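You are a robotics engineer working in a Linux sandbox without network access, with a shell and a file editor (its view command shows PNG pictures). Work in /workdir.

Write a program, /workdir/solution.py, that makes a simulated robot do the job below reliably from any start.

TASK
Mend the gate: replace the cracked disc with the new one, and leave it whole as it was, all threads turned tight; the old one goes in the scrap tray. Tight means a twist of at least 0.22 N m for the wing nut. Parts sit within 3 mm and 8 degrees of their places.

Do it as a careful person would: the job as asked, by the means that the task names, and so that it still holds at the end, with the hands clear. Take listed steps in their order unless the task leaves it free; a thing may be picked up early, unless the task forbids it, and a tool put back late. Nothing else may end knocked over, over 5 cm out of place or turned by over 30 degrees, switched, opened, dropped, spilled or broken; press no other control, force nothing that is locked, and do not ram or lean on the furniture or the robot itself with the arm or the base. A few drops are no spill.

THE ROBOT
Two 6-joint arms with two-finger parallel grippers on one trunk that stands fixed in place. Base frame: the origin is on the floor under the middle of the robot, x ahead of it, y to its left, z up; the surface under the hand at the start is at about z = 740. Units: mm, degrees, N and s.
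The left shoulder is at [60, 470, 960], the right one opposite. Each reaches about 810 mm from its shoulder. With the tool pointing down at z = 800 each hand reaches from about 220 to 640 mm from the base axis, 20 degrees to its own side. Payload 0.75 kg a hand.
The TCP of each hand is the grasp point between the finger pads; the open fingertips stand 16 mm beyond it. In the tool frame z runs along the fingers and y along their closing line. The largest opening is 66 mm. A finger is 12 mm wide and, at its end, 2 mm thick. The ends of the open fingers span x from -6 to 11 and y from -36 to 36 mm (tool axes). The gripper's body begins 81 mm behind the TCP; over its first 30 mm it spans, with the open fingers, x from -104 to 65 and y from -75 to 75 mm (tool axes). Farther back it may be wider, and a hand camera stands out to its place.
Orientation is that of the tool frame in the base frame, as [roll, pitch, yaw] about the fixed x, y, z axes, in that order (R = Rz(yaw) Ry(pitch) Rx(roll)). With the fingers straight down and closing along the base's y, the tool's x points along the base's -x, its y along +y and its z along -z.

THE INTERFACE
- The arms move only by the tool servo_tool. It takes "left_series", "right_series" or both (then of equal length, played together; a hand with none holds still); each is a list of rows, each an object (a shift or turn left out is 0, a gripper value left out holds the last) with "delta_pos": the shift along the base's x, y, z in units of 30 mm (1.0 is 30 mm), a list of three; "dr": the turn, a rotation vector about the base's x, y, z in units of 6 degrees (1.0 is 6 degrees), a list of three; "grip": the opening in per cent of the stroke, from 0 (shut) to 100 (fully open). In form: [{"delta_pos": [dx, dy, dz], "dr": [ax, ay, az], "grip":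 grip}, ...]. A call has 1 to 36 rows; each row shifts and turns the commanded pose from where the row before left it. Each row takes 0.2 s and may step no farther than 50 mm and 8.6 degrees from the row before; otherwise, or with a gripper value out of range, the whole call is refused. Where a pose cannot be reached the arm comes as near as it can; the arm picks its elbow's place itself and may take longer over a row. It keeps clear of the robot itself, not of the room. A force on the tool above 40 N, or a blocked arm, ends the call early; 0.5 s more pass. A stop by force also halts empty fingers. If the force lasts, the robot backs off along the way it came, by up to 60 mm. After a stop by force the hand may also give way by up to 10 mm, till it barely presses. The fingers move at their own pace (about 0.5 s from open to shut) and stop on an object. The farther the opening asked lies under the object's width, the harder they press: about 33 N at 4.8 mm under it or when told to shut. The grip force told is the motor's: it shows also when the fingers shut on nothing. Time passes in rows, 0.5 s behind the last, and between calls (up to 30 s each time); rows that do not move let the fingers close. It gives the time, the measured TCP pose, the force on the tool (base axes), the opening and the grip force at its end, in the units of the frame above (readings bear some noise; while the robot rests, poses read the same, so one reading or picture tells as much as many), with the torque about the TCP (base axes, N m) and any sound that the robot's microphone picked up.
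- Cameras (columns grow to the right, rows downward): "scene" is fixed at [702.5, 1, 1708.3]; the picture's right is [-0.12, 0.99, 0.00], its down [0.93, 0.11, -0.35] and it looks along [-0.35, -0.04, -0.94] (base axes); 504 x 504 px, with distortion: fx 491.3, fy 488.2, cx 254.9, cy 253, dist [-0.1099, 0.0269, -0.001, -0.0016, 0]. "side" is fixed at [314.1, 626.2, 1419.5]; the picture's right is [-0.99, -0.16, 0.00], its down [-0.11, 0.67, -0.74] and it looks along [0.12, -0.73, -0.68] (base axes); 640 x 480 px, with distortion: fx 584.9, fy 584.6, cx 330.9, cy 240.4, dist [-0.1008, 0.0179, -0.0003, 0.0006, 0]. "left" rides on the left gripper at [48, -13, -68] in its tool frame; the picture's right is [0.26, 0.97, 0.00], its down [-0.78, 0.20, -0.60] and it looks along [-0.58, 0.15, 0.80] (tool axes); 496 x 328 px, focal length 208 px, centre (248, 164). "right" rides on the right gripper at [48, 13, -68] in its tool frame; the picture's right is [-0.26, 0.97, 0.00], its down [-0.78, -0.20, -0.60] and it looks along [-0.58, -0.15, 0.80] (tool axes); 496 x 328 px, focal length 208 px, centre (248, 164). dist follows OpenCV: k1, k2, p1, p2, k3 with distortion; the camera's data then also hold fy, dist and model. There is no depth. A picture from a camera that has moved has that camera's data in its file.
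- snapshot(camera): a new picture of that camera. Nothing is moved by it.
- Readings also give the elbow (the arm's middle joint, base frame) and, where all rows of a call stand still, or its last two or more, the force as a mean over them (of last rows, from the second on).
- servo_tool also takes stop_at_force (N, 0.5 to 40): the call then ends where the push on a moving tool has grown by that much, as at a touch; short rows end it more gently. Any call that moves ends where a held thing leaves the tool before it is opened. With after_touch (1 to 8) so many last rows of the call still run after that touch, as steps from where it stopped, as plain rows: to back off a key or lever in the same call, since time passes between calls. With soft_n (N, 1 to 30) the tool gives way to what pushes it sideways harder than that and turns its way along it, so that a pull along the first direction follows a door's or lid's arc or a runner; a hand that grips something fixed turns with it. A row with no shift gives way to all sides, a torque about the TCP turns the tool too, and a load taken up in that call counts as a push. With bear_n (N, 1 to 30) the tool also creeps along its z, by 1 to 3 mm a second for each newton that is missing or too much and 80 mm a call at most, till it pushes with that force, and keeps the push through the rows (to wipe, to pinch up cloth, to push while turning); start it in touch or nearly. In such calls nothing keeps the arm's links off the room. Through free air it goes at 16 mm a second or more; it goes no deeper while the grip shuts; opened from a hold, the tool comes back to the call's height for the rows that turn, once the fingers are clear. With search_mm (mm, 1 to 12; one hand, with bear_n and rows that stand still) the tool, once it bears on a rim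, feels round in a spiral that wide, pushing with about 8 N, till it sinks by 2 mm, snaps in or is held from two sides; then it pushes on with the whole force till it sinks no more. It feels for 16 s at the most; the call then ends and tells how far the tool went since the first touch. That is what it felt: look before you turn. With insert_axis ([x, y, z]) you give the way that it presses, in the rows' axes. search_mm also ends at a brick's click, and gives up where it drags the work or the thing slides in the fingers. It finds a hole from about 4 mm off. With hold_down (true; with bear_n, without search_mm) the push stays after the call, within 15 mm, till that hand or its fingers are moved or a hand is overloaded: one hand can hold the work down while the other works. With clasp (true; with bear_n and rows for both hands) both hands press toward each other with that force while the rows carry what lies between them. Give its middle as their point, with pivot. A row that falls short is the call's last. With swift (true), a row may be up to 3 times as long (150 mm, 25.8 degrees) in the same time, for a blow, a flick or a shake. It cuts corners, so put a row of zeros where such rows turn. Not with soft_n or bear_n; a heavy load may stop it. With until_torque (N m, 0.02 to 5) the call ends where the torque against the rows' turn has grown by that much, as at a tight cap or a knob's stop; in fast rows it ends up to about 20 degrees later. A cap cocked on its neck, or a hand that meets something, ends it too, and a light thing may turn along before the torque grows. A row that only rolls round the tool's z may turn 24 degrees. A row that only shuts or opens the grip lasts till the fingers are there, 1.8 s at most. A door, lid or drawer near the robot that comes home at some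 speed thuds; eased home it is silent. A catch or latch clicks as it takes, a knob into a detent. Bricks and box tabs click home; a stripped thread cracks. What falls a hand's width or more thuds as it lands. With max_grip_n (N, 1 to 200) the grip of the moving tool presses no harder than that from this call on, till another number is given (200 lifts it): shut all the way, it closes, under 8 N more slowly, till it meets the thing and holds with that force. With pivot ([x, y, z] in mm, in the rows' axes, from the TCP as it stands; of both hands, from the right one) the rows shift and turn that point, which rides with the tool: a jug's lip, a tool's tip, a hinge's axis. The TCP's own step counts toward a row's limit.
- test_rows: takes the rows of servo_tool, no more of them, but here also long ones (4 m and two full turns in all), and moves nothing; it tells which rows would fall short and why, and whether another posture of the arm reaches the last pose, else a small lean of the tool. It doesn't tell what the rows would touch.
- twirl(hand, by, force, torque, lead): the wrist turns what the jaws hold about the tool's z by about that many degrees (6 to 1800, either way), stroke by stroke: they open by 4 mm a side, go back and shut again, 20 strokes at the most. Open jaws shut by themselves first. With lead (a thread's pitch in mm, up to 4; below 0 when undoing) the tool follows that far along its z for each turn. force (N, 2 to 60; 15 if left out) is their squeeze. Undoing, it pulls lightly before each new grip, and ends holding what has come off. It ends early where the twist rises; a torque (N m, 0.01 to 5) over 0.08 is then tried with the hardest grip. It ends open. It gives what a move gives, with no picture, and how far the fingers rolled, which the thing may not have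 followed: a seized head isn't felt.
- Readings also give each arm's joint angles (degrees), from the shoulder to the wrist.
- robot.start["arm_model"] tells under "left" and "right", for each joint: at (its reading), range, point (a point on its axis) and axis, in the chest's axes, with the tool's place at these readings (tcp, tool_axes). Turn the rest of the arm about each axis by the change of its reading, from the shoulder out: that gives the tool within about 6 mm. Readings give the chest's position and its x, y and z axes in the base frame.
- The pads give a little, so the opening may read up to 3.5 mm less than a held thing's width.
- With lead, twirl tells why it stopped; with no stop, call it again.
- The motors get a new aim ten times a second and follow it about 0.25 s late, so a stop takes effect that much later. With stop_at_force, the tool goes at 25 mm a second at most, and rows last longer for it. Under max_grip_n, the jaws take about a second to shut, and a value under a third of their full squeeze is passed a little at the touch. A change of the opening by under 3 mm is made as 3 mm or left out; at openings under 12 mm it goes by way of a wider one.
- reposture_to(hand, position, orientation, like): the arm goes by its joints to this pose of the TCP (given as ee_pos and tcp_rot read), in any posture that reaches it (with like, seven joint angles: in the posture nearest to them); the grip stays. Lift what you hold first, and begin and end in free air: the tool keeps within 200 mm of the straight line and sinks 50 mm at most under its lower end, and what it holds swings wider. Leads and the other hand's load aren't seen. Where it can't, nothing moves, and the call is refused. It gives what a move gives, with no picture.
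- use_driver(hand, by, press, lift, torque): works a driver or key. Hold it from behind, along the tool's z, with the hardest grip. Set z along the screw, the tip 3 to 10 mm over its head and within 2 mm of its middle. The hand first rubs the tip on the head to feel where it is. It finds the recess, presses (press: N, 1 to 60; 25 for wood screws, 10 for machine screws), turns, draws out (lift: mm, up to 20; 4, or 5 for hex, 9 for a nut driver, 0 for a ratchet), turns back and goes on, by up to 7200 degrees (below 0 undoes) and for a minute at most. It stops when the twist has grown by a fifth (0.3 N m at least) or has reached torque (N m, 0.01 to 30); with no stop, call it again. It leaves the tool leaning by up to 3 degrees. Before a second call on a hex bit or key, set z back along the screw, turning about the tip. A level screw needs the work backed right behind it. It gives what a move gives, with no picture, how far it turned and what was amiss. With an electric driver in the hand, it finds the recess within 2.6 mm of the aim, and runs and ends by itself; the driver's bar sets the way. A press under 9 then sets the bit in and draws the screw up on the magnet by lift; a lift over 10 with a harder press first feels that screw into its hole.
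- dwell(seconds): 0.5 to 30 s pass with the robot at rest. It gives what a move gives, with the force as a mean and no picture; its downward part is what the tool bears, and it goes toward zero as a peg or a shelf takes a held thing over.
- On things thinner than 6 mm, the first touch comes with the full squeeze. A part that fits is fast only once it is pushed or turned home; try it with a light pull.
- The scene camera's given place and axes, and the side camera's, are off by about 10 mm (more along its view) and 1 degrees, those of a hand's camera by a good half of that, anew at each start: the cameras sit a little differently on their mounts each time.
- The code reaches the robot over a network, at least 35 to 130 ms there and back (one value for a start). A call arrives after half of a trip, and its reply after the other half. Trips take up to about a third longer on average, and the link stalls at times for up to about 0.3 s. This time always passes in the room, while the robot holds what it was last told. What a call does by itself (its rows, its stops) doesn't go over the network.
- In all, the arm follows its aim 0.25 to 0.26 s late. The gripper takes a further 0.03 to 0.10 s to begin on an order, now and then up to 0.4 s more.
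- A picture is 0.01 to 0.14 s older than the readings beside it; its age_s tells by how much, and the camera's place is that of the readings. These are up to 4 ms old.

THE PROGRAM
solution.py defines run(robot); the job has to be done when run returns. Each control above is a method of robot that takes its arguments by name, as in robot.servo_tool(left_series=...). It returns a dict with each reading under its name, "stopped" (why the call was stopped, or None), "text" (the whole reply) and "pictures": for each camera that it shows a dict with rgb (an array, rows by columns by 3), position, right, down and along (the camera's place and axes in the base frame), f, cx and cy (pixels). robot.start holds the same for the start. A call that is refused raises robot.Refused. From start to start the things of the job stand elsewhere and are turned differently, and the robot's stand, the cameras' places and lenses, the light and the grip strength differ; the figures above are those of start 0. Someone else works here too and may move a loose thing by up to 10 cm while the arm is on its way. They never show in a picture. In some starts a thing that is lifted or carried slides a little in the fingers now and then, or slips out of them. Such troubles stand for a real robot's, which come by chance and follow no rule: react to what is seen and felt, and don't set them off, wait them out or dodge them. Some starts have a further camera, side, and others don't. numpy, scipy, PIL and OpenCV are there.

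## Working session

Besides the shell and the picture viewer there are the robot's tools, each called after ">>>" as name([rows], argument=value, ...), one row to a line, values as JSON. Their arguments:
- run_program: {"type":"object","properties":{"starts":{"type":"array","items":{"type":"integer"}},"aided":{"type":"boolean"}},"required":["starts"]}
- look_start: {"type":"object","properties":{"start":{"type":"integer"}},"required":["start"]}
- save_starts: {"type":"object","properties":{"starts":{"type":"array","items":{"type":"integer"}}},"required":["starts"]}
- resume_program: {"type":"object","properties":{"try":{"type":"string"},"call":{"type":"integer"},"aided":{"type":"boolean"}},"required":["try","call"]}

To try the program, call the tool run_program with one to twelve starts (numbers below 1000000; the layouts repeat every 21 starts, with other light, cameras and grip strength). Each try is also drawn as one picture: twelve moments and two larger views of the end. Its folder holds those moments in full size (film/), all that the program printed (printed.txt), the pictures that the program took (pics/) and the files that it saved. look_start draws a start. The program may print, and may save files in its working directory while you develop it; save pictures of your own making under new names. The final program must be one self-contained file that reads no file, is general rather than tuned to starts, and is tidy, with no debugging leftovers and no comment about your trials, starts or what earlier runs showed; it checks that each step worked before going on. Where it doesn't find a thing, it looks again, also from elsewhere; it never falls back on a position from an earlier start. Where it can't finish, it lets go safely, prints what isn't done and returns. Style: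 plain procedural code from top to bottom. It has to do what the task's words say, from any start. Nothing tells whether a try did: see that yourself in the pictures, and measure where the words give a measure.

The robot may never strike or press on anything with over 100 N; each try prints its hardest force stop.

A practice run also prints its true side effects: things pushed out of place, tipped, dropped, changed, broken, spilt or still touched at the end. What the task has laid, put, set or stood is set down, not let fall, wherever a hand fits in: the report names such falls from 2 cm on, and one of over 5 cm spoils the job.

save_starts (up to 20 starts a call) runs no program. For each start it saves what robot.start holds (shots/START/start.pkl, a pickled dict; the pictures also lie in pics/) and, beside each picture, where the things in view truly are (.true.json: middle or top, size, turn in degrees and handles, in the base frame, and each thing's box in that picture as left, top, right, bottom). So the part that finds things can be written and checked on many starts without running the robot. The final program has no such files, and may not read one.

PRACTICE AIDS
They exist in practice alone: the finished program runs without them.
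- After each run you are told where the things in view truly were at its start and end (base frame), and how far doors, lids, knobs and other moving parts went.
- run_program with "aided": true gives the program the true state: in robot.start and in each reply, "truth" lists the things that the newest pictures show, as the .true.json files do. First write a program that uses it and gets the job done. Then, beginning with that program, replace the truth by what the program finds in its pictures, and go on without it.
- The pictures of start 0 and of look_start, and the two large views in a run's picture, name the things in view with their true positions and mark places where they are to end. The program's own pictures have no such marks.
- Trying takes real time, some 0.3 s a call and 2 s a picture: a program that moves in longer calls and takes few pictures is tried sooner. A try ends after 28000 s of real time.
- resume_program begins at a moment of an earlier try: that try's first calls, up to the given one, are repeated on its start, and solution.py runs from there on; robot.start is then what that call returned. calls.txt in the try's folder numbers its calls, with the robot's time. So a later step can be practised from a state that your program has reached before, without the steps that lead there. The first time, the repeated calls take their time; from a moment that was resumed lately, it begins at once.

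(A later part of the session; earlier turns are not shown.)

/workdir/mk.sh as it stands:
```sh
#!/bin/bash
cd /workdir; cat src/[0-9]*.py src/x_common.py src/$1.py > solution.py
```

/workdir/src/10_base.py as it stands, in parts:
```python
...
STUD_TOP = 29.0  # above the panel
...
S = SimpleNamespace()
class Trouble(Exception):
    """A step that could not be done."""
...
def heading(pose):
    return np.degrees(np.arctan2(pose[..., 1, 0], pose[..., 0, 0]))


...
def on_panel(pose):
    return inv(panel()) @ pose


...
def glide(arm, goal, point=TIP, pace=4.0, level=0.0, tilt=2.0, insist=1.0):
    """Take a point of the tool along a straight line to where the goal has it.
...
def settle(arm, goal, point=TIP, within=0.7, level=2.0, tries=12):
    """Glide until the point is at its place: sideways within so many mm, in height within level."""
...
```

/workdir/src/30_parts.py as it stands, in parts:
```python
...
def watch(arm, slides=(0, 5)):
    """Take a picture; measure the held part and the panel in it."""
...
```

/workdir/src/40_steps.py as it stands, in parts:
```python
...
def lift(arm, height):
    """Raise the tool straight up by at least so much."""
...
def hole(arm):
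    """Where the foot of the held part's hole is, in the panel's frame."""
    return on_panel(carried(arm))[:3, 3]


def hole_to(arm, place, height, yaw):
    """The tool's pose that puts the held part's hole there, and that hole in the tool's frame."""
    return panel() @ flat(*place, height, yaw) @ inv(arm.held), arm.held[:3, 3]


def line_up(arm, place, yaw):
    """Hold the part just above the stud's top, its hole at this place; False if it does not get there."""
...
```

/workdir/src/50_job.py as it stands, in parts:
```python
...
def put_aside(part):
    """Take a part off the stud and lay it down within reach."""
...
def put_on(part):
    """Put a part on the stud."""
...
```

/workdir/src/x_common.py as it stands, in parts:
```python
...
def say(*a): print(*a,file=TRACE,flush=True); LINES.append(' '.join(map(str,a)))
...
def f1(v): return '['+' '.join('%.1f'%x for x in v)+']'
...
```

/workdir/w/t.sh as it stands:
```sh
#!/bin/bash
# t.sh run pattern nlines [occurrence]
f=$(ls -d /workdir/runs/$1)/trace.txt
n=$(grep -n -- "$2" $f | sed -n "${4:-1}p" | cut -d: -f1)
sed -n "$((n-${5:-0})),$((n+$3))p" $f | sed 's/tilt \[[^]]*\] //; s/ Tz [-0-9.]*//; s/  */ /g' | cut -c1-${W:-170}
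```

```bash
cd /workdir && cat src/20_vision.py; cat src/30_parts.py
```

```text
# ---------------------------------------------------------------- pictures

def told_camera(picture):
    axes = np.c_[picture["right"], picture["down"], picture["along"]]
    return frame(Rotation.from_matrix(axes).as_matrix(), picture["position"])


def project(picture, pose, points):
    """Pixels of points given in a frame whose pose in the camera is known."""
    seen = carry(pose, points)
    x, y = np.moveaxis(seen[..., :2] / np.maximum(seen[..., 2:], 1.0), -1, 0)
    if picture.get("dist") is not None:
        k1, k2, p1, p2, k3 = picture["dist"]
        r2 = np.minimum(x * x + y * y, 1.5)
        gain = 1 + k1 * r2 + k2 * r2 ** 2 + k3 * r2 ** 3
        x, y = (x * gain + 2 * p1 * x * y + p2 * (r2 + 2 * x * x),
                y * gain + p1 * (r2 + 2 * y * y) + 2 * p2 * x * y)
    return np.stack([picture["f"] * x + picture["cx"], picture.get("fy", picture["f"]) * y + picture["cy"]], -1)


def sample(image, pixels):
    pixels = pixels.astype(np.float32)
    return cv2.remap(image, pixels[..., 0], pixels[..., 1], cv2.INTER_LINEAR)


def soften(image, sigma=0.6):
    return cv2.GaussianBlur(image.astype(np.float32), (0, 0), sigma)


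def clear_view(arm, picture, gap):
    """1 where a hand's picture shows the room, 0 on the fingers and at the border."""
    hidden = np.zeros(picture["rgb"].shape[:2], np.uint8)
    for outline in FINGER:
        for side in (1, -1):
            corners = np.add(outline, [0, gap / 2, 0]) * [1, side, 1]
            cv2.fillPoly(hidden, [np.int32(np.round(project(picture, inv(arm.mount), corners)))], 1)
    hidden[[0, -1]] = hidden[:, [0, -1]] = 1
    return 1.0 - cv2.dilate(hidden, np.ones((5, 5))).astype(np.float32)


# An outline is an array of rows: a point on an edge, then the edge's direction.
# Seen from the camera, the brighter side lies to the left of that direction.

def polygon(corners, z=0.0, spacing=3.3):
    rows = []
    for a, b in zip(np.array(corners, float), np.roll(corners, -1, 0)):
        length = np.linalg.norm(b - a)
        count = max(1, round((length - 2) / spacing))
        for run in 1 + (length - 2) * (np.arange(count) + 0.5) / count:
            rows.append([*(a + (b - a) * run / length), z, *((b - a) / length), 0])
    return np.array(rows)


def circle(x, y, z, radius, count, sense=1):
    angles = np.arange(count) * 2 * np.pi / count
    cos, sin, one = np.cos(angles), np.sin(angles), np.ones(count)
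    return np.c_[x + radius * cos, y + radius * sin, z * one, -sense * sin, sense * cos, 0 * one]


def panel_outline():
    side = [(-46, -95)]
    for middle in 81 + (2 * np.arange(10) - 9) * 254 / 21:
        side += [(middle - 6.15, -95), (middle - 6.15, -100), (middle + 6.15, -100), (middle + 6.15, -95)]
    side.append((208, -95))
    corners = list(side)
    for y in (-68, 68):
        corners += [(208, y - 6.5), (212, y - 6.5), (212, y + 6.5), (208, y + 6.5)]
    corners += [(x, -y) for x, y in side[::-1]]
    for y in np.arange(3, -4, -1) * 380 / 15:
        corners += [(-46, y + 6.28), (-41, y + 6.28), (-41, y - 6.28), (-46, y - 6.28)]
    slots = [polygon([(190.6, y - 6.3), (190.6, y + 6.3), (195.4, y + 6.3), (195.4, y - 6.3)])
             for y in range(-72, 73, 24)]
    return np.vstack([polygon(corners)] + slots)


def finger_outline(gap):
    rows = []
    for side in (-1, 1):
        mirror, out = np.array([1, side, 1]), np.array([0, gap / 2, 0])
        for point, way, runs, sense in (((8.26, 2.03, 16), (0.202, 0.43, -1), np.linspace(2, 26, 16), -1),
                                        ((6.1, -0.14, 16), (-1, 0, 0), np.linspace(1.5, 6, 6), 1),
                                        ((-1.41, -0.16, 16), (-0.364, 0.1, -1), np.linspace(3, 40, 16), 1)):
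            way = np.array(way) * mirror
            rows += [np.r_[(point + out) * mirror + run * way, -sense * side * way] for run in runs]
    return np.array(rows)


def edge_normals(picture, pose, outline):
    """Pixels of an outline and the unit normals there, pointing to the brighter side."""
    pixels = project(picture, pose, outline[:, :3])
    along = project(picture, pose, outline[:, :3] + 0.05 * outline[:, 3:]) - pixels
    normals = np.c_[along[:, 1], -along[:, 0]]
    return pixels, normals / (np.linalg.norm(normals, axis=1)[:, None] + 1e-12)


def hunt_edges(picture, image, clear, pose, outline, slide, sway, steep):
    """Search widely about a guessed pose for the one where the outline lies on the picture's edges.

    slide is how far the thing may be off along its x, y and z and about its z, sway how far the camera's aim."""
    random = np.random.default_rng(0)
    best = pose[None]
    for blur, scale, count in ((5, 1, 6000), (3, 0.4, 3000), (2, 0.15, 2000), (1.2, 0.06, 1500)):
        smooth = soften(image, blur) * blur / 8
        slope = np.dstack([cv2.Sobel(smooth, -1, 1, 0) * clear, cv2.Sobel(smooth, -1, 0, 1) * clear])
        steps = random.normal(size=(count, 7)) * scale * np.r_[slide, sway, sway, sway]
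        steps[:len(best)] = 0
        poses = (frames(rot(steps[:, 4:]), np.zeros((count, 3))) @ best[np.arange(count) % len(best)]
                 @ frames(rot(steps[:, 3:4] * [0, 0, 1]), steps[:, :3]))
        pixels = project(picture, np.eye(4), carry_all(poses, outline[:, :3]))
        rise = (sample(slope, pixels) * edge_normals(picture, best[0], outline)[1]).sum(2)
        best = poses[np.argsort(-np.tanh(rise / steep).sum(1))[:20]]
    return best[0]


def fit_edges(picture, image, clear, pose, outline, spread, reaches=(4, 3, 2, 2, 2), least=6.0):
    """Refine a pose on the edges nearby; spread is how far each of its six parts may be off.

    Gives the pose, the number of edge points that agree and the number in view."""
    image, total = soften(image), np.zeros(7)
    prior = np.diag((0.3 / np.r_[spread, 0.5]) ** 2)
    rows = np.arange(len(outline))
    for reach in reaches:
        pixels, normals = edge_normals(picture, pose, outline)
        runs = np.arange(-reach - 1, reach + 1.01, 0.5)
        profile = sample(image, pixels[:, None] + runs[:, None] * normals[:, None])
        rise = profile[:, 2:] - profile[:, :-2]
        peak = 1 + rise[:, 1:-1].argmax(1)
        before, top, after = (rise[rows, peak + k] for k in (-1, 0, 1))
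        found = runs[peak + 1] + 0.5 * np.clip(0.5 * (before - after) / np.minimum(before - 2 * top + after, -1e-6), -1, 1)
        shown = sample(clear, pixels[None])[0] > 0.99
        good = shown & (top > least) & (top >= before) & (top >= after)
        slopes = [((project(picture, pose @ nudge(1e-3 * part), outline[:, :3]) - pixels) * normals).sum(1) / 1e-3
                  for part in np.eye(6)]
        jacobian = np.column_stack(slopes + [np.ones(len(outline))])
        found, step = found - total[6], np.zeros(7)
        for width in (1, 1, 0.25, 0.25, 0.25, 0.25):
            weights = good / (1 + ((found - jacobian @ step) / (reach * width)) ** 2) ** 2
            step = np.linalg.solve(jacobian.T * weights @ jacobian + prior, jacobian.T * weights @ found - prior @ total)
        pose, total = pose @ nudge(step), total + step
    S.info = jacobian.T * weights @ jacobian + prior
    return pose, int((good & (np.abs(found - jacobian @ step) < 0.6)).sum()), int(shown.sum())


def find_mount(arm, picture):
    """Where the hand's camera truly sits, from the outline of the fingers in its picture."""
    side = 1 if arm.hand == "left" else -1
    right, along = np.array([0.2555 * side, 0.9668, 0]), np.array([-0.5768, 0.1526 * side, 0.8025])
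    drawn = frame(Rotation.from_matrix(np.c_[right, np.cross(along, right), along]).as_matrix(),
                  (47.6, -12.6 * side, -67.9))
    grey = picture["rgb"].mean(2)
    outline, clear = finger_outline(arm.gap), np.ones(grey.shape, np.float32)
    pose = hunt_edges(picture, np.log(np.clip(grey, 15, 90)), clear, inv(drawn), outline, (4.5, 4.5, 4.5, 0), 0.5, 0.33)
    pose[:3, :3] = inv(drawn)[:3, :3]
    pose = hunt_edges(picture, np.log(np.clip(grey, 15, 90)), clear, pose, outline, (1.5, 1.5, 1.5, 0), 0.0, 0.33)
    pose, agreed, shown = fit_edges(picture, np.minimum(grey, 130), clear, pose, outline, [5, 5, 5, 0.4, 0.4, 0.4],
                                    (3, 2, 2, 2, 2), 4.0)
    return inv(pose), agreed


def look(arm):
    """A new picture of the hand's camera."""
    picture = dict(S.robot.snapshot(camera=arm.hand)["pictures"][arm.hand])
    picture["clear"] = clear_view(arm, picture, arm.gap)
    return picture


def camera(arm):
    return tool(arm) @ arm.mount


def shift_panel(state):
    """Take on a new state; what lies on the panel goes with it."""
    stood = panel()
    S.state = state
    for part in S.parts:
        if part.pose[2, 3] > PANEL_Z - 6:
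            part.pose = panel() @ inv(stood) @ part.pose


def update_state(arm, seen, slide):
    """Kalman step on the joints' bend and the panel's place, given the tool's pose in the panel's frame.

    Where that pose comes as a surprise, the panel is taken to have been pushed by up to slide."""
    S.doubt += np.diag(np.r_[np.full(12, 0.08), 0.5, 0.5, 0.2] ** 2)
    state, noise = S.state, 0.1 ** 2 * np.eye(6)
    for step in range(3):
        board = flat(*state[12:14], PANEL_Z, state[14])
        pose, jacobian = forward(arm, arm.angles + state[arm.span])
        slopes = np.zeros((6, 15))
        slopes[:, arm.span] = jacobian
        slopes[:2, 12:14] = -np.eye(2)
        slopes[:, 14] = -np.r_[np.radians(np.cross([0, 0, 1], pose[:3, 3] - board[:3, 3])), 0, 0, 1]
        miss = offset(pose, board @ seen) + slopes @ (state - S.state)
        if step == 0 and miss @ inv(slopes @ S.doubt @ slopes.T + noise) @ miss > 40:
            S.doubt[12:, 12:] += np.diag([slide, slide, 0.4 * slide]) ** 2
        gain = S.doubt @ slopes.T @ inv(slopes @ S.doubt @ slopes.T + noise)
        state = S.state + gain @ miss
    S.doubt = S.doubt - gain @ slopes @ S.doubt
    shift_panel(state)


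def sight_panel(arm, picture, slides=(0, 5)):
    """Measure the panel in a hand's picture, searching as widely as slides tell, and bring the state up to date."""
    red, clear, guess = picture["rgb"][..., 0], picture["clear"], inv(camera(arm)) @ panel()
    outline = PANEL
    for part in S.parts:
        if part is not arm.part and not on_stud(part):
            outline = outline[np.linalg.norm(outline[:, :2] - on_panel(part.pose)[:2, 3], axis=1) > part.radius + 4]
    for slide in slides:
        spread = (slide, slide, 4, slide / 4)
        pose = hunt_edges(picture, red, clear, guess, outline[::2], spread, 2.0, 15.0) if slide else guess
        pose, agreed, shown = fit_edges(picture, red, clear, pose, outline, [10, 10, 10, 5, 5, 5])
        S.fit = slide, agreed, shown
        if agreed >= max(42, 0.75 * shown):
            update_state(arm, inv(arm.mount @ pose), slide)
            return True
    return False


PANEL = panel_outline()


# ---------------------------------------------------------------- the loose parts in pictures

# A shape is an array of rows: a point on an edge, the edge's direction, the normals of the two
# faces that meet there, and 1 if the edge shows only where it is the outline of a round wall.

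def tube(x, y, bottom, top, radius, count, hole=False):
    rows = []
    for angle in np.arange(count) * 360 / count:
        out, along, up = rot([0, 0, angle]).T
        place, wall = np.array([x, y, 0]) + radius * out, -out if hole else out
        rows.append([*(place + top * up), *along, *up, *wall, 0])
        if not hole:
            rows.append([*(place + bottom * up), *along, *wall, *wall, 0])
            faces = [*rot([0, 0, 180 / count]) @ out, *rot([0, 0, -180 / count]) @ out]
            rows += [[*(place + z * up), *up, *faces, 1] for z in np.arange(bottom + 2, top - 1.5, 2)]
    return np.array(rows)


def prism(profile, thickness, spacing):
    """A plate that stands on the x axis; its profile runs anticlockwise in x and z."""
    corners, side = np.insert(np.array(profile, float), 1, 0, axis=1), np.array([0.0, 1.0, 0.0])
    ways = np.roll(corners, -1, 0) - corners
    lengths = np.linalg.norm(ways, axis=1)
    ways /= lengths[:, None]
    outs, rows = np.cross(side, ways), []
    for k, corner in enumerate(corners):
        for sense in (1, -1):
            rows += [[*(corner + run * ways[k] + sense * side * thickness / 2), *ways[k], *(sense * side), *outs[k], 0]
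                     for run in np.arange(spacing, lengths[k] - spacing / 2, spacing)]
            rows += [[*(corner + sense * run * side), *side, *outs[k], *outs[k - 1], 0]
                     for run in np.arange(spacing / 2, thickness / 2, spacing)]
    return np.array(rows)


def disc_shape():
    vents = [tube(x, y, 0, 3, 1.5, 4, True) for x in (-6, 0, 6) for y in (18, 24, 30)]
    return np.vstack([tube(0, 0, 0, 3, 41, 72), tube(0, 0, 0, 3, 3.5, 12, True), tube(-24, 0, 0, 3, 12, 36, True),
                      prism([(19, 3), (37, 3), (37, 18), (19, 18)], 11, 3)] + vents)


def spacer_shape():
    return np.vstack([tube(0, 0, 0, 16, 9, 32), tube(0, 0, 0, 16, 3.6, 16, True)])


def nut_shape():
    wing = prism([(7, 0.6), (14, 4.6), (18, 15.1), (16.2, 20), (10.2, 19.8), (6.5, 10.3)], 3.3, 1.5)
    wing = wing[wing[:, 0] > 7]
    return np.vstack([tube(0, 0, 0, 10.1, 7, 28), tube(0, 0, 0, 10.1, 3.2, 20, True),
                      wing, wing * ([-1, -1, 1] * 4 + [1])])


def tray_shape():
    return prism([(-65, 0), (65, 0), (65, 30), (-65, 30)], 130, 6)


def edge_field(picture):
    """How strongly and in which direction edges run at each pixel, as a vector of twice their angle."""
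    if "field" not in picture:
        image = soften(16 * np.sqrt(picture["rgb"] + 4.0), 0.7)
        dx, dy = cv2.Scharr(image, -1, 1, 0) / 32, cv2.Scharr(image, -1, 0, 1) / 32
        xx, yy, xy = (dx * dx).mean(2), (dy * dy).mean(2), (dx * dy).mean(2)
        scale = soften(xx + yy, 2) + 2 * np.median(xx + yy) + 0.5
        picture["field"] = np.dstack([(xx - yy) / scale, 2 * xy / scale])
    return picture["field"]


def edge_support(picture, field, poses, shape):
    """For each pose in the camera: the support of each of the shape's edge points, and whether it shows."""
    turns = poses[:, :3, :3].transpose(0, 2, 1)
    seen, ways = carry_all(poses, shape[:, :3]), shape[:, 3:6] @ turns
    eyes = -(turns @ poses[:, :3, 3:])[..., 0]
    first, second = (eyes @ shape[:, k:k + 3].T > (shape[:, :3] * shape[:, k:k + 3]).sum(1) for k in (6, 9))
    pixels = project(picture, np.eye(4), seen)
    u, v = (ways[..., k] * seen[..., 2] - ways[..., 2] * seen[..., k] for k in (0, 1))
    values = sample(field, pixels)
    support = (values[..., 0] * (v * v - u * u) - values[..., 1] * 2 * u * v) / (u * u + v * v + 1e-9)
    shows = (first | second) & ~(first & second & (shape[:, 12] > 0)) & (sample(picture["clear"], pixels) > 0.5)
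    return support * shows, shows


def fit_shape(picture, pose, shape, reach, pivot=np.eye(4), count=2500):
    """Find a shape near a pose in the camera; reach is how far it may be shifted and turned in the pivot's frame.

    Gives the pose and the mean support of its edges."""
    random, reach = np.random.default_rng(0), np.array(reach, float)
    size, pixel = np.abs(shape[:, :3]).max(), pose[2, 3] / picture["f"]
    grain = np.r_[np.full(3, abs(pixel)), np.full(3, np.degrees(abs(pixel) / size))]
    steps = random.uniform(-1, 1, (2 * count, 6)) * reach
    for blur, spread, keep in ((2.5, 2.5, 120), (1.5, 1.2, 40), (0.8, 0.6, 12), (0, 0.3, 6), (0, 0.15, 3), (0, 0, 1)):
        field = soften(edge_field(picture), blur) if blur else edge_field(picture)
        poses = frames(rot(steps[:, 3:] * [1, 1, 0]) @ rot(steps[:, 3:] * [0, 0, 1]), steps[:, :3])
        poses = pose @ pivot @ poses @ inv(pivot)
        support, shows = edge_support(picture, field, poses, shape[::2] if blur > 1 else shape)
        order = np.argsort(-support.sum(1))[:keep]
        steps = steps[order][np.arange(min(count, 150 * keep)) % keep]
        steps[keep:] += random.normal(size=steps[keep:].shape) * np.minimum(spread * grain, reach / 2)
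        steps = np.clip(steps, -reach, reach)
    return poses[order[0]], support[order[0]].sum() / max(shows[order[0]].sum(), len(shape) / 3)


def make_thing(name, shape, period, pinch=(0, 0, 0), width=0.0, seat=0.0):
    """period is the turn after which it looks the same, pinch where the fingertips take it,
    width its width there, seat its height on the stud."""
    return SimpleNamespace(name=name, shape=shape, period=period, pinch=np.array(pinch, float), width=width, seat=seat,
                           radius=np.abs(shape[:, :2]).max(), top=shape[:, 2].max(), pose=None, bound=True)


def hide_held(arm, picture):
    """The picture with the held part masked out."""
    clear = picture["clear"].copy()
    if arm.part:
        pixels = project(picture, inv(arm.mount) @ arm.held, arm.part.shape[:, :3])
        cv2.fillConvexPoly(clear, cv2.convexHull(np.int32(pixels)), 0)
    return dict(picture, clear=clear)


def check_hold(arm, picture):
    """Measure how the part sits in the fingers. Only a clear tilt or slide is believed at once."""
    part, seen = arm.part, inv(arm.mount) @ arm.held
    pads, turn = inv(arm.held) @ frame(place=TIP + [2, 0, -4]), {0: 0, 180: 12, 360: 4}[part.period]
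    pose, quality = fit_shape(picture, seen, part.shape, [2.5, 1.5, 2.5, 0, 3 * (part.radius > 30), turn], pads)
    slid, better = fit_shape(picture, seen, part.shape, [7, 1.5, 7, 2, 20, turn], pads)
    S.quality = quality, better
    if max(quality, better) < LEAST_QUALITY:
        return False
    clear = better > max(1.12 * quality, min(quality + 0.3, 1.0))
    change = offset(arm.held, arm.mount @ (slid if clear else pose))
    share = 1.0 if clear or np.linalg.norm(change[:3]) > 1.5 else 0.5
    arm.held = frame(rot(share * change[3:]) @ arm.held[:3, :3], arm.held[:3, 3] + share * change[:3])
    return True


def watch(arm, slides=(0, 5)):
    """Take a picture; measure the held part and the panel in it."""
    picture = look(arm)
    if arm.part:
        check_hold(arm, dict(picture, clear=clear_view(arm, picture, arm.gap + 8)))
    picture = hide_held(arm, picture)
    picture["sighted"] = sight_panel(arm, picture, slides)
    return picture


def spot(arm, thing, picture, reach=4.0, turn=15.0, rise=1.5):
    """Measure a thing that lies about where it is thought to."""
    rise, tilt = (rise, 0) if picture["sighted"] else (rise + reach / 2, 2.5 * (thing.radius > 30))
    pose, quality = fit_shape(picture, inv(camera(arm)) @ thing.pose, thing.shape,
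                              [reach, reach, rise, tilt, tilt, min(turn, thing.period / 2)])
    if thing.period == 360 and LEAST_QUALITY < quality < 1.2:
        turned, better = fit_shape(picture, pose, thing.shape, [1.5, 1.5, 0, 0, 0, 180])
        pose = turned if better > 1.1 * quality else pose
    S.quality = quality
    if quality < LEAST_QUALITY:
        return False
    thing.pose = camera(arm) @ pose
    ray, above = thing.pose[:3, 3] - camera(arm)[:3, 3], thing.pose[2, 3] - PANEL_Z
    if picture["sighted"] and abs(above) < 2 and not on_stud(thing):
        thing.pose[:3, 3] -= ray * above / ray[2]
    return True


LEAST_QUALITY = 0.7
```

```bash
cd /workdir && ls runs | tail -8; W=200 w/t.sh "030_start59" "== draw_nearer" 45 1 3
```

```text
029_start36
029_start38
030_start17
030_start28
030_start32
030_start38
030_start39
030_start59
== put_on new disc
== make_trip new disc
 plan None
== draw_nearer new disc
 339 #276 travel r [335.5 -128.8 124.8] yaw -132 gap 26.8 Fz -0.1 
 341 #277 swing_to r [459.2 -257.8 225.6] yaw -112 gap 26.8 Fz 1.8 
== find_panel left
 343 #278 swing_to l [24.6 -13.2 149.7] yaw -166 gap 33.8 Fz -3.4 
 watch 50 + (20, 203, 204) [428.3 -30.8 -67.6] TW 429 -31 740 y-68 t0
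 347 #281 travel l [33.2 6.8 75.9] yaw 124 gap 29.8 Fz -0.5 
 watch 51 + (0, 178, 182) [428.5 -31.1 -67.6] TW 429 -31 740 y-68 t0
 352 #284 travel l [-41.5 291.2 41.5] yaw -138 gap 19.9 Fz -0.3 
 watch 52 NO (5, 0, 0) [428.5 -31.1 -67.6] TW 429 -31 740 y-68 t0
 spot new disc q1.81 [-32.2 306.8 -15.9 9.5 0.2] T -30 306 -17 y9 t0
== make_trip new disc
 plan None
== draw_nearer new disc
 354 #287 travel l [-52.6 293.3 43.2] yaw -137 gap 19.9 Fz 0.0 
 watch 53 NO (5, 0, 0) [428.5 -31.1 -67.6] TW 429 -31 740 y-68 t0
 spot new disc q1.82 [-32.6 307.1 -15.8 9.3 0.2] T -30 306 -17 y9 t0
 357 #290 travel l [-50.4 294.0 16.6] yaw -137 gap 19.9 Fz -0.5 
 watch 54 NO (5, 0, 0) [428.5 -31.1 -67.6] TW 429 -31 740 y-68 t0
 spot new disc q1.76 [-32.3 307.2 -16.0 10.1 0.1] T -30 306 -17 y9 t0
 359 #292 grip l [-50.5 294.0 16.6] yaw -137 gap 0.0 Fz -1.6 
 363 #294 glide l [-47.5 296.4 -7.8] yaw -137 gap 0.0 Fz 0.7 
 369 #296 glide l [-88.1 259.0 -10.9] yaw -137 gap 0.0 Fz 2.6 
 373 #299 lift l [-89.6 257.5 18.5] yaw -137 gap 0.0 Fz -1.5 
 374 #300 grip l [-89.4 257.9 18.9] yaw -137 gap 27.0 Fz -0.8 
== make_trip new disc
 plan left way 180 lean -24 cost 11.4 [-72.5 269.7 -16.0 10.1 0.1] -> [25.3 -64.1 0.0 10.1 0.0] False
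 377 #302 travel l [-43.5 275.0 36.4] yaw -170 gap 27.0 Fz -0.6 
 watch 55 NO (5, 0, 6) [428.5 -31.1 -67.6] TW 429 -31 740 y-68 t0
 spot new disc q0.22 FAIL [-72.5 269.7 -16.0 10.1 0.1] T -34 303 -17 y10 t0
== search left new disc
 381 #305 travel l [-105.9 253.5 49.6] yaw 163 gap 27.0 Fz -1.4 
 watch 56 NO (45, 13, 101) [428.5 -31.1 -67.6] TW 429 -31 740 y-68 t0
 scan new disc q1.95 [-35.1 303.3 -16.1 10.1 0.0] T -34 303 -17 y10 t0
== make_trip new disc
 plan left way 180 lean -43 cost 23.0 [-35.1 303.3 -16.1 10.1 0.0] -> [-1.5 -66.1 0.0 70.1 0.0] False
== draw_nearer new disc
 395 #308 travel l [-51.7 287.9 42.1] yaw -137 gap 19.9 Fz 1.1 
 watch 57 NO (5, 0, 0) [428.5 -31.1 -67.6] TW 429 -31 740 y-68 t0
 spot new disc q1.81 [-35.8 304.4 -16.0 9.4 0.1] T -34 303 -17 y10 t0
 398 #311 travel l [-52.4 292.1 15.0] yaw -137 gap 19.9 Fz 0.3 
 watch 58 NO (5, 0, 0) [428.5 -31.1 -67.6] TW 429 -31 740 y-68 t0
 spot new disc q1.78 [-35.5 305.1 -16.7 9.7 0.4] T -34 303 -17 y10 t0
 399 #313 grip l [-51.5 292.6 15.8] yaw -137 gap 0.0 Fz 0.7 
 404 #315 glide l [-49.5 294.4 -7.5] yaw -137 gap 0.0 Fz -0.4 
 410 #317 glide l [-90.8 257.2 -10.8] yaw -137 gap 0.0 Fz -0.5 
```

```bash
cd /workdir && grep -n "== thread_on" runs/030_start32/trace.txt; W=200 w/t.sh "030_start32" "== thread_on" 45 3 0
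```

```text
306:== thread_on right
340:== thread_on right
370:== thread_on right
== thread_on right
== line_up right
 464 #385 travel r [-0.5 -0.5 43.3] yaw -142 gap 12.9 Fz -1.1 part [-0.8 -0.7 39.6 37.8 0.4]
 watch 80 + (0, 120, 120) [371.8 -120.8 -94.5] TW 369 -122 740 y-95 t0 q1.19/1.21 at [-1.1 0.1 39.8 37.6 0.3] T -1 -0 40 y-143 t0
 469 #391 settle r [-0.4 0.4 36.9] yaw -142 gap 12.9 Fz -0.7 part [-0.7 0.0 33.4 38.0 0.4]
 watch 81 + (0, 114, 114) [371.7 -120.8 -94.5] TW 369 -122 740 y-95 t0 q1.15/1.16 at [-0.6 -0.1 34.0 38.1 0.4] T -0 -0 34 y-142 t1
 471 #393 glide r [-0.6 1.8 31.7] yaw -142 gap 12.9 Fz 7.9 part [-0.9 1.4 28.3 37.6 2.0]
 watch 82 + (0, 111, 111) [371.6 -120.9 -94.5] TW 369 -122 740 y-95 t0 q1.23/1.23 at [-1.0 1.3 28.5 37.6 2.0] T -0 1 28 y-143 t2
 473 #395 glide r [-1.0 1.7 31.6] yaw -142 gap 12.9 Fz 11.9 part [-1.4 1.3 28.5 37.8 2.7]
 watch 83 + (0, 111, 112) [371.7 -120.8 -94.5] TW 369 -122 740 y-95 t0 q1.23/1.23 at [-1.4 1.2 28.5 37.6 2.7] T -1 1 28 y-143 t3
 476 #397 glide r [-1.1 1.7 31.4] yaw -142 gap 12.9 Fz 14.8 part [-1.6 1.3 28.3 37.9 3.5]
 watch 84 + (0, 111, 111) [371.8 -120.8 -94.5] TW 369 -122 740 y-95 t0 q1.16/1.15 at [-1.8 1.1 28.7 37.9 3.5] T -1 1 28 y-142 t3
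 478 #399 glide r [-2.1 1.2 29.6] yaw -142 gap 12.9 Fz 16.9 part [-2.8 0.8 26.8 37.8 4.6]
 watch 85 + (0, 109, 109) [371.9 -120.9 -94.5] TW 369 -122 740 y-95 t0 q0.67/0.90 at [-0.5 1.2 24.5 36.8 4.5] T -2 -0 26 y-144 t7
 480 #401 grip r [1.4 -1.3 19.0] yaw -142 gap 30.1 Fz 2.9 
 482 #403 lift r [-0.9 -0.0 46.9] yaw -142 gap 29.7 Fz 0.3 
 watch 86 + (0, 157, 161) [371.3 -120.8 -94.4] TW 369 -123 740 y-95 t0
 spot wing nut q0.47 FAIL [-0.0 0.0 25.0 36.8 0.0] T -32 -4 -20 y34 t132
== search right wing nut
 487 #407 travel r [-2.3 -14.0 96.4] yaw -92 gap 29.7 Fz -1.5 
 watch 87 + (0, 146, 151) [371.4 -120.5 -94.4] TW 369 -123 740 y-95 t0
 scan wing nut q0.95 None T -32 -4 -20 y34 t132
 504 #410 travel r [25.0 -15.9 133.2] yaw -32 gap 29.7 Fz 0.2 
 watch 88 + (0, 141, 142) [371.8 -120.7 -94.3] TW 369 -123 740 y-95 t0
 scan wing nut q0.95 None T -32 -4 -20 y34 t132
 524 #413 travel r [-28.7 -14.2 133.0] yaw -152 gap 29.7 Fz 0.4 
 watch 89 + (0, 196, 198) [371.5 -120.6 -94.2] TW 369 -123 740 y-95 t0
 scan wing nut q0.95 None T -32 -4 -20 y34 t132
 548 #416 travel r [5.7 27.7 130.6] yaw 78 gap 29.7 Fz 1.4 
 watch 90 + (0, 146, 159) [372.4 -120.0 -94.1] TW 369 -123 740 y-95 t0
 scan wing nut q0.95 None T -32 -4 -20 y34 t132
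 566 #419 travel r [43.1 11.4 172.5] yaw 17 gap 29.7 Fz -3.6 
 watch 91 + (0, 118, 123) [371.8 -120.3 -94.2] TW 369 -123 740 y-95 t0
 scan wing nut q0.95 None T -32 -4 -20 y34 t132
Traceback (most recent call last):
 File "solution.py", line 1615, in mend
 try: _mend(todo)
 ~~~~~^^^^^^
 File "solution.py", line 1507, in mend
 put_on(S.nut)
 ~~~~~~^^^^^^^
 File "solution.py", line 1570, in w
 try: out=fn(*a,**k)
 ~~^^^^^^^^
 File "solution.py", line 1472, in put_on
 make_trip(part, seat_goals(part), part.grasps[:3], thread_on)
```

```bash
cd /workdir/w && cat j2.py; python j2.py "027 029 030" | cut -c1-200 | grep -i nut | head -60
```

```text
import re,glob,sys,numpy as np
R={}
for r in sorted(glob.glob('/workdir/runs/%s*/trace.txt'%sys.argv[1])):
    part=None; seq=None; L=open(r).read().split('\n'); on=False
    for l in L:
        m=re.match(r'== make_trip (.*)',l)
        if m: part=m[1].split()[-1]; on=False
        if l.startswith('== line_up'): on=True; seq=[]; R.setdefault(part,[]).append((r.split('/')[-2],seq)); g=False
        if not on: continue
        m=re.match(r'\s*\d+ #\d+ (\w+).*Fz (\S+)',l)
        if m: g=m[1]=='glide'; F=float(m[2])
        if m and m[1] in('grip','lift'): seq.append(m[1]); on=False
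        m=re.search(r'at \[(.*)\] T',l)
        if m:
            v=np.array(m[1].split(),float)
            if not g: seq[:]=[(v,F)]
            else: seq.append((v,F))
for k in R:
    print(k,len(R[k])); d=[];e=[]
    for name,seq in R[k]:
        if len(seq)<3: continue
        d.append(seq[1][0][:2]-seq[0][0][:2])
        if seq[1][0][2]<26.6: e.append(np.hypot(*seq[1][0][:2])); continue
        print('  ',name[:3],name[9:],' | '.join(s if isinstance(s,str) else '%.1f %.1f z%.1f t%.0f F%.0f'%(*s[0][:3],s[0][4],s[1]) for s in seq[:5]),'...',seq[-1])
    print(' drift mean',np.mean(d,0).round(2),'sd',np.std(d,0).round(2),'in at once',len(e),np.quantile(e,[.5,.9,1]).round(1))
```

```bash
cd /workdir/w && for r in 027 029 030; do python j2.py "$r" | cut -c1-200; done 2>&1 | head -70
```

```text
disc 11
   027 27 -0.4 0.2 z34.8 t0 F0 | -0.8 1.6 z28.6 t3 F6 | -0.4 1.5 z27.9 t2 F6 | -0.5 1.7 z28.5 t3 F8 | -0.3 -0.3 z24.1 t7 F3 ... lift
   027 30 0.2 0.1 z32.8 t2 F0 | -0.6 1.4 z27.9 t1 F7 | 1.0 0.9 z24.8 t1 F1 | 0.4 0.6 z18.7 t2 F3 | 1.0 0.5 z7.0 t0 F-0 ... grip
   027 33 -0.3 -0.4 z32.7 t0 F-1 | -1.1 -1.6 z28.8 t6 F6 | -0.1 -0.2 z23.7 t4 F0 | -0.3 -0.4 z11.8 t2 F0 | 0.2 -0.3 z0.9 t1 F1 ... grip
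   027 34 -0.3 0.8 z35.3 t0 F-2 | -0.3 2.2 z29.0 t1 F7 | 0.0 2.4 z28.3 t1 F4 | -0.5 -0.2 z27.0 t10 F2 | -0.4 -0.9 z15.4 t0 F-0 ... grip
 drift mean [0.05 0.32] sd [0.55 0.76] in at once 7 [0.8 1.  1.1]
spacer 10
   027 33 -0.1 -0.8 z34.6 t1 F-2 | -0.9 -2.0 z28.4 t3 F10 | 0.5 -0.2 z22.4 t0 F-0 | -0.5 0.7 z14.3 t1 F0 | -0.1 -0.9 z4.7 t0 F-2 ... grip
   027 36 0.5 0.0 z33.6 t0 F0 | 1.5 0.3 z28.3 t1 F8 | -0.6 0.1 z22.4 t1 F0 | 0.9 0.1 z14.1 t0 F-1 | 0.2 -0.6 z5.0 t1 F-1 ... grip
   027 37 -0.4 0.4 z33.6 t0 F1 | -1.2 0.8 z28.5 t1 F8 | 0.1 -0.2 z23.3 t1 F1 | -0.6 0.4 z15.9 t2 F2 | -1.4 0.7 z9.4 t0 F-2 ... grip
 drift mean [-0.35  0.01] sd [0.71 0.63] in at once 7 [0.8 1.  1.1]
nut 15
   027 28 -0.5 -0.4 z34.4 t0 F2 | -1.7 1.0 z28.7 t2 F6 | -1.6 1.4 z28.5 t2 F9 | -1.5 1.4 z28.5 t2 F8 | -1.6 1.7 z28.5 t2 F10 ... lift
   027 28 0.8 -1.5 z32.0 t1 F2 | -0.9 1.0 z28.8 t2 F3 | -1.5 1.0 z28.5 t2 F10 | -1.7 1.4 z28.7 t3 F11 | -1.6 1.5 z28.5 t3 F13 ... lift
   027 28 1.0 -1.9 z32.8 t1 F1 | -0.4 -0.0 z27.2 t2 F1 | -0.0 0.4 z24.6 t2 F6 | grip ... grip
   027 30 0.0 -0.1 z34.7 t0 F1 | -1.6 1.8 z28.2 t1 F1 | -1.4 1.9 z27.8 t1 F2 | -1.4 1.8 z27.9 t1 F8 | -1.5 1.7 z27.9 t1 F10 ... lift
   027 30 1.2 -0.7 z33.7 t0 F3 | 0.3 1.9 z28.7 t1 F3 | 0.7 2.8 z28.0 t1 F11 | 0.2 3.2 z28.1 t1 F11 | lift ... lift
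   027 30 1.1 -1.8 z34.3 t0 F2 | -0.8 1.0 z28.9 t1 F3 | -1.0 2.0 z28.7 t1 F10 | -1.3 2.3 z28.6 t1 F13 | -1.6 2.6 z28.7 t2 F12 ... lift
   027 30 1.6 -3.0 z35.0 t1 F2 | 0.5 -0.6 z28.3 t0 F3 | 0.2 0.5 z24.3 t1 F8 | grip ... grip
   027 35 0.1 0.4 z34.6 t0 F0 | 0.4 0.7 z27.0 t2 F2 | 0.3 0.4 z24.4 t2 F6 | grip ... grip
   027 38 -0.5 -0.1 z31.2 t1 F-1 | -0.2 0.5 z27.1 t2 F1 | 0.7 0.6 z24.6 t2 F9 | grip ... grip
 drift mean [-0.53  1.12] sd [0.87 1.13] in at once 6 [0.5 0.8 1.1]
disc 3
   029 17 -0.4 -0.5 z32.7 t1 F-1 | -1.8 -0.7 z29.0 t3 F5 | -0.5 -0.1 z28.5 t7 F2 | -0.4 0.2 z20.8 t0 F-2 | 0.0 -0.3 z8.7 t0 F-2 ... grip
 drift mean [-0.47 -0.4 ] sd [0.74 0.22] in at once 2 [0.5 0.6 0.7]
spacer 3
 drift mean [-0.5 -0. ] sd [0.24 0.5 ] in at once 3 [0.6 0.7 0.7]
nut 3
   029 17 -0.0 -0.5 z35.0 t1 F-3 | -1.8 0.3 z26.8 t1 F7 | -1.3 0.5 z26.7 t1 F9 | 1.5 1.0 z28.1 t0 F-2 | 0.2 0.3 z24.5 t1 F4 ... grip
   029 36 0.3 -0.6 z33.8 t1 F-2 | -0.1 -0.4 z27.4 t2 F0 | 0.5 0.5 z24.3 t3 F10 | grip ... grip
 drift mean [-0.67  0.37] sd [0.84 0.31] in at once 1 [0.7 0.7 0.7]
disc 5
   030 32 -0.5 0.0 z32.4 t2 F-0 | -0.6 0.1 z27.7 t4 F6 | 0.1 0.1 z21.4 t0 F-1 | 0.8 -0.2 z11.8 t2 F0 | -0.3 -0.3 z1.7 t0 F-1 ... grip
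 drift mean [0.34 0.18] sd [0.43 0.42] in at once 4 [0.7 1.  1. ]
spacer 5
   030 28 -0.6 -0.1 z33.9 t1 F1 | -0.9 0.4 z26.6 t1 F1 | 0.2 -0.4 z14.9 t2 F-1 | -0.0 0.6 z3.4 t0 F0 | grip ... grip
 drift mean [-0.02  0.2 ] sd [0.38 0.43] in at once 4 [0.5 0.8 0.9]
nut 6
   030 32 -0.6 -0.1 z34.0 t0 F-1 | -1.0 1.3 z28.5 t2 F8 | -1.4 1.2 z28.5 t3 F12 | -1.8 1.1 z28.7 t4 F15 | -0.5 1.2 z24.5 t4 F17 ... grip
   030 39 0.2 0.8 z33.4 t1 F-0 | 2.8 2.8 z27.0 t2 F9 | lift ... lift
   030 39 -0.8 -1.5 z32.6 t0 F0 | -0.4 -0.0 z28.0 t1 F10 | 0.9 0.8 z23.7 t2 F6 | grip ... grip
 drift mean [0.52 0.93] sd [0.97 0.73] in at once 3 [0.2 0.6 0.7]
```

```bash
cd /workdir && cat > src/x14.py <<'EOF'

def descend(arm, yaw, method):
    if method == 'B':
        settle(arm, *hole_to(arm, (0, 0), STUD_TOP + 1.5, yaw), within=0.5, level=1.3, tries=4)
    if method == 'C':
        glide(arm, *hole_to(arm, (0, 0), STUD_TOP + 1.0, yaw), pace=2.5, tilt=4.0)
        for _ in range(3):
            if np.hypot(*hole(arm)[:2]) < 0.5 or hole(arm)[2] < STUD_TOP:
                break
            glide(arm, *hole_to(arm, (0, 0), hole(arm)[2], yaw), level=1.0, tilt=4.0, insist=2.0)
    mid = hole(arm)
    glide(arm, *hole_to(arm, hole(arm)[:2] * (method == 'A'), STUD_TOP - 5.5, yaw), pace=2.5, tilt=4.0, insist=1.0 if method=='A' else 2.0)
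    watch(arm)
    end = hole(arm)
    if end[2] > 26.6 and np.hypot(*end[:2]) < 1.1:
        glide(arm, *hole_to(arm, -0.3 * end[:2], STUD_TOP - 6, yaw), pace=1.5, tilt=4.0, insist=1.5)
        watch(arm)
    return mid, end

def thread_on(arm, end):
    yaw = heading(on_panel(end))
    for k in range(12):
        method = 'ABC'[k % 3]
        if not line_up(arm, np.zeros(2), yaw):
            continue
        start = hole(arm)
        mid, last = descend(arm, yaw, method)
        say('TRIAL', method, arm.hand[0], f1(start), f1(mid), f1(last), f1(hole(arm)), int(hole(arm)[2] < 26.6))
        lift(arm, max(STUD_TOP + 10 - hole(arm)[2], 3))
    raise Trouble('test over')

def mend(todo):
    put_aside(S.nut)
    put_on(S.nut)
EOF
./mk.sh x14
```

```text
(no output)
```

>>> run_program(starts=[28,30,32,39], aided=true)

```text
start 28: the program ran to its end; ended at 374 s after 332 calls; force stops 0; side effects: none; picture: runs/031_start28/film.png
truly, at the start (base frame, mm): nuc end panel middle [454.0, -112.0, 763.0], turned -89.0 degrees; new disc middle [504.0, 154.0, 749.0], turned 70.0 degrees; spacer middle [454.0, -31.0, 768.0], turned -89.0 degrees; wing nut middle [454.0, -31.0, 786.0], turned -89.0 degrees; cracked disc middle [454.0, -31.0, 766.0], turned -89.0 degrees; scrap top [475.0, -345.0, 744.0], turned -90.0 degrees; scrap tray middle [475.0, -345.0, 755.0], turned -90.0 degrees
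truly, at the end (base frame, mm): nuc end panel middle [457.0, -240.0, 781.0], turned -149.0 degrees; new disc middle [504.0, 154.0, 749.0], turned 70.0 degrees; spacer middle [527.0, -197.0, 778.0], turned -148.0 degrees; wing nut middle [527.0, -196.0, 802.0], turned -126.0 degrees; cracked disc middle [526.0, -199.0, 776.0], turned -148.0 degrees; scrap top [475.0, -345.0, 744.0], turned -90.0 degrees; scrap tray middle [475.0, -345.0, 755.0], turned -90.0 degrees; honey section middle [370.0, -715.0, 794.0], turned -88.0 degrees; honey section middle [458.0, -719.0, 794.0], turned -91.0 degrees; honey section middle [546.0, -715.0, 794.0], turned -89.0 degrees
Stopped: the fixed cameras do not show the panel
Not done: the cracked disc is not in the tray; the gate is not closed and tight; the new disc is not fitted
make_trip=2 survey=2 find_panel=2 line_up=6 park=1 []

start 30: the program ran to its end; ended at 530 s after 519 calls; force stops 0; side effects: none; picture: runs/031_start30/film.png
truly, at the start (base frame, mm): nuc end panel middle [483.0, -158.0, 763.0], turned -88.0 degrees; new disc middle [533.0, 102.0, 749.0], turned 146.0 degrees; spacer middle [481.0, -77.0, 768.0], turned -88.0 degrees; wing nut middle [481.0, -77.0, 786.0], turned -88.0 degrees; cracked disc middle [481.0, -77.0, 766.0], turned -88.0 degrees; scrap top [525.0, -395.0, 744.0], turned -90.0 degrees; scrap tray middle [525.0, -395.0, 755.0], turned -90.0 degrees; entrance gate leaflet middle [762.0, -168.0, 873.0], turned -78.0 degrees
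truly, at the end (base frame, mm): nuc end panel middle [450.0, 18.0, 772.0], turned -62.0 degrees; new disc middle [533.0, 102.0, 749.0], turned 146.0 degrees; spacer middle [411.0, 89.0, 777.0], turned 75.0 degrees; wing nut middle [409.0, 88.0, 801.0], turned -30.0 degrees; cracked disc middle [412.0, 88.0, 775.0], turned -32.0 degrees; scrap top [525.0, -395.0, 744.0], turned -90.0 degrees
Stopped: the fixed cameras do not show the panel
Not done: the cracked disc is not in the tray; the gate is not closed and tight; the new disc is not fitted
make_trip=2 survey=2 find_panel=2 >>>=1 line_up=12 park=1 []

start 32: the program ran to its end; ended at 375 s after 335 calls; force stops 0; side effects: none; picture: runs/031_start32/film.png
truly, at the start (base frame, mm): nuc end panel middle [372.0, -118.0, 763.0], turned -95.0 degrees; new disc middle [571.0, 71.0, 749.0], turned 44.0 degrees; spacer middle [379.0, -37.0, 768.0], turned -95.0 degrees; wing nut middle [379.0, -37.0, 786.0], turned -95.0 degrees; cracked disc middle [379.0, -37.0, 766.0], turned -95.0 degrees; scrap top [425.0, -345.0, 744.0], turned -90.0 degrees; scrap tray middle [425.0, -345.0, 755.0], turned -90.0 degrees
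truly, at the end (base frame, mm): nuc end panel middle [344.0, -215.0, 774.0], turned -139.0 degrees; new disc middle [571.0, 71.0, 749.0], turned 44.0 degrees; spacer middle [404.0, -161.0, 779.0], turned -150.0 degrees; wing nut middle [403.0, -159.0, 802.0], turned 55.0 degrees; cracked disc middle [404.0, -161.0, 777.0], turned -143.0 degrees; scrap top [425.0, -345.0, 744.0], turned -90.0 degrees; scrap tray middle [425.0, -345.0, 755.0], turned -90.0 degrees; honey section middle [320.0, -715.0, 794.0], turned -88.0 degrees; honey section middle [408.0, -719.0, 794.0], turned -91.0 degrees; honey section middle [496.0, -715.0, 794.0], turned -89.0 degrees
Stopped: the fixed cameras do not show the panel
Not done: the cracked disc is not in the tray; the gate is not closed and tight; the new disc is not fitted
make_trip=2 survey=2 find_panel=2 line_up=6 park=1 []

start 39: the program ran to its end; ended at 378 s after 342 calls; force stops 0; side effects: none; picture: runs/031_start39/film.png
truly, at the start (base frame, mm): nuc end panel middle [409.0, -24.0, 763.0], turned -95.0 degrees; new disc middle [411.0, 173.0, 749.0], turned -98.0 degrees; spacer middle [415.0, 57.0, 768.0], turned -95.0 degrees; wing nut middle [415.0, 57.0, 786.0], turned -95.0 degrees; cracked disc middle [415.0, 57.0, 766.0], turned -95.0 degrees; scrap top [425.0, -245.0, 744.0], turned -90.0 degrees; scrap tray middle [425.0, -245.0, 755.0], turned -90.0 degrees
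truly, at the end (base frame, mm): nuc end panel middle [477.0, 191.0, 765.0], turned -61.0 degrees; new disc middle [437.0, 56.0, 749.0], turned -111.0 degrees; spacer middle [437.0, 261.0, 769.0], turned -62.0 degrees; wing nut middle [437.0, 262.0, 792.0], turned -90.0 degrees; cracked disc middle [438.0, 261.0, 767.0], turned -61.0 degrees; scrap top [425.0, -245.0, 744.0], turned -90.0 degrees; honey section middle [320.0, -615.0, 794.0], turned -88.0 degrees; honey section middle [408.0, -619.0, 794.0], turned -91.0 degrees; honey section middle [496.0, -615.0, 794.0], turned -89.0 degrees; honey section middle [584.0, -619.0, 794.0], turned -92.0 degrees; scrap tray middle [425.0, -245.0, 755.0], turned -90.0 degrees
Stopped: the fixed cameras do not show the panel
Not done: the cracked disc is not in the tray; the gate is not closed and tight; the new disc is not fitted
make_trip=2 survey=2 find_panel=2 line_up=6 park=1 []
```

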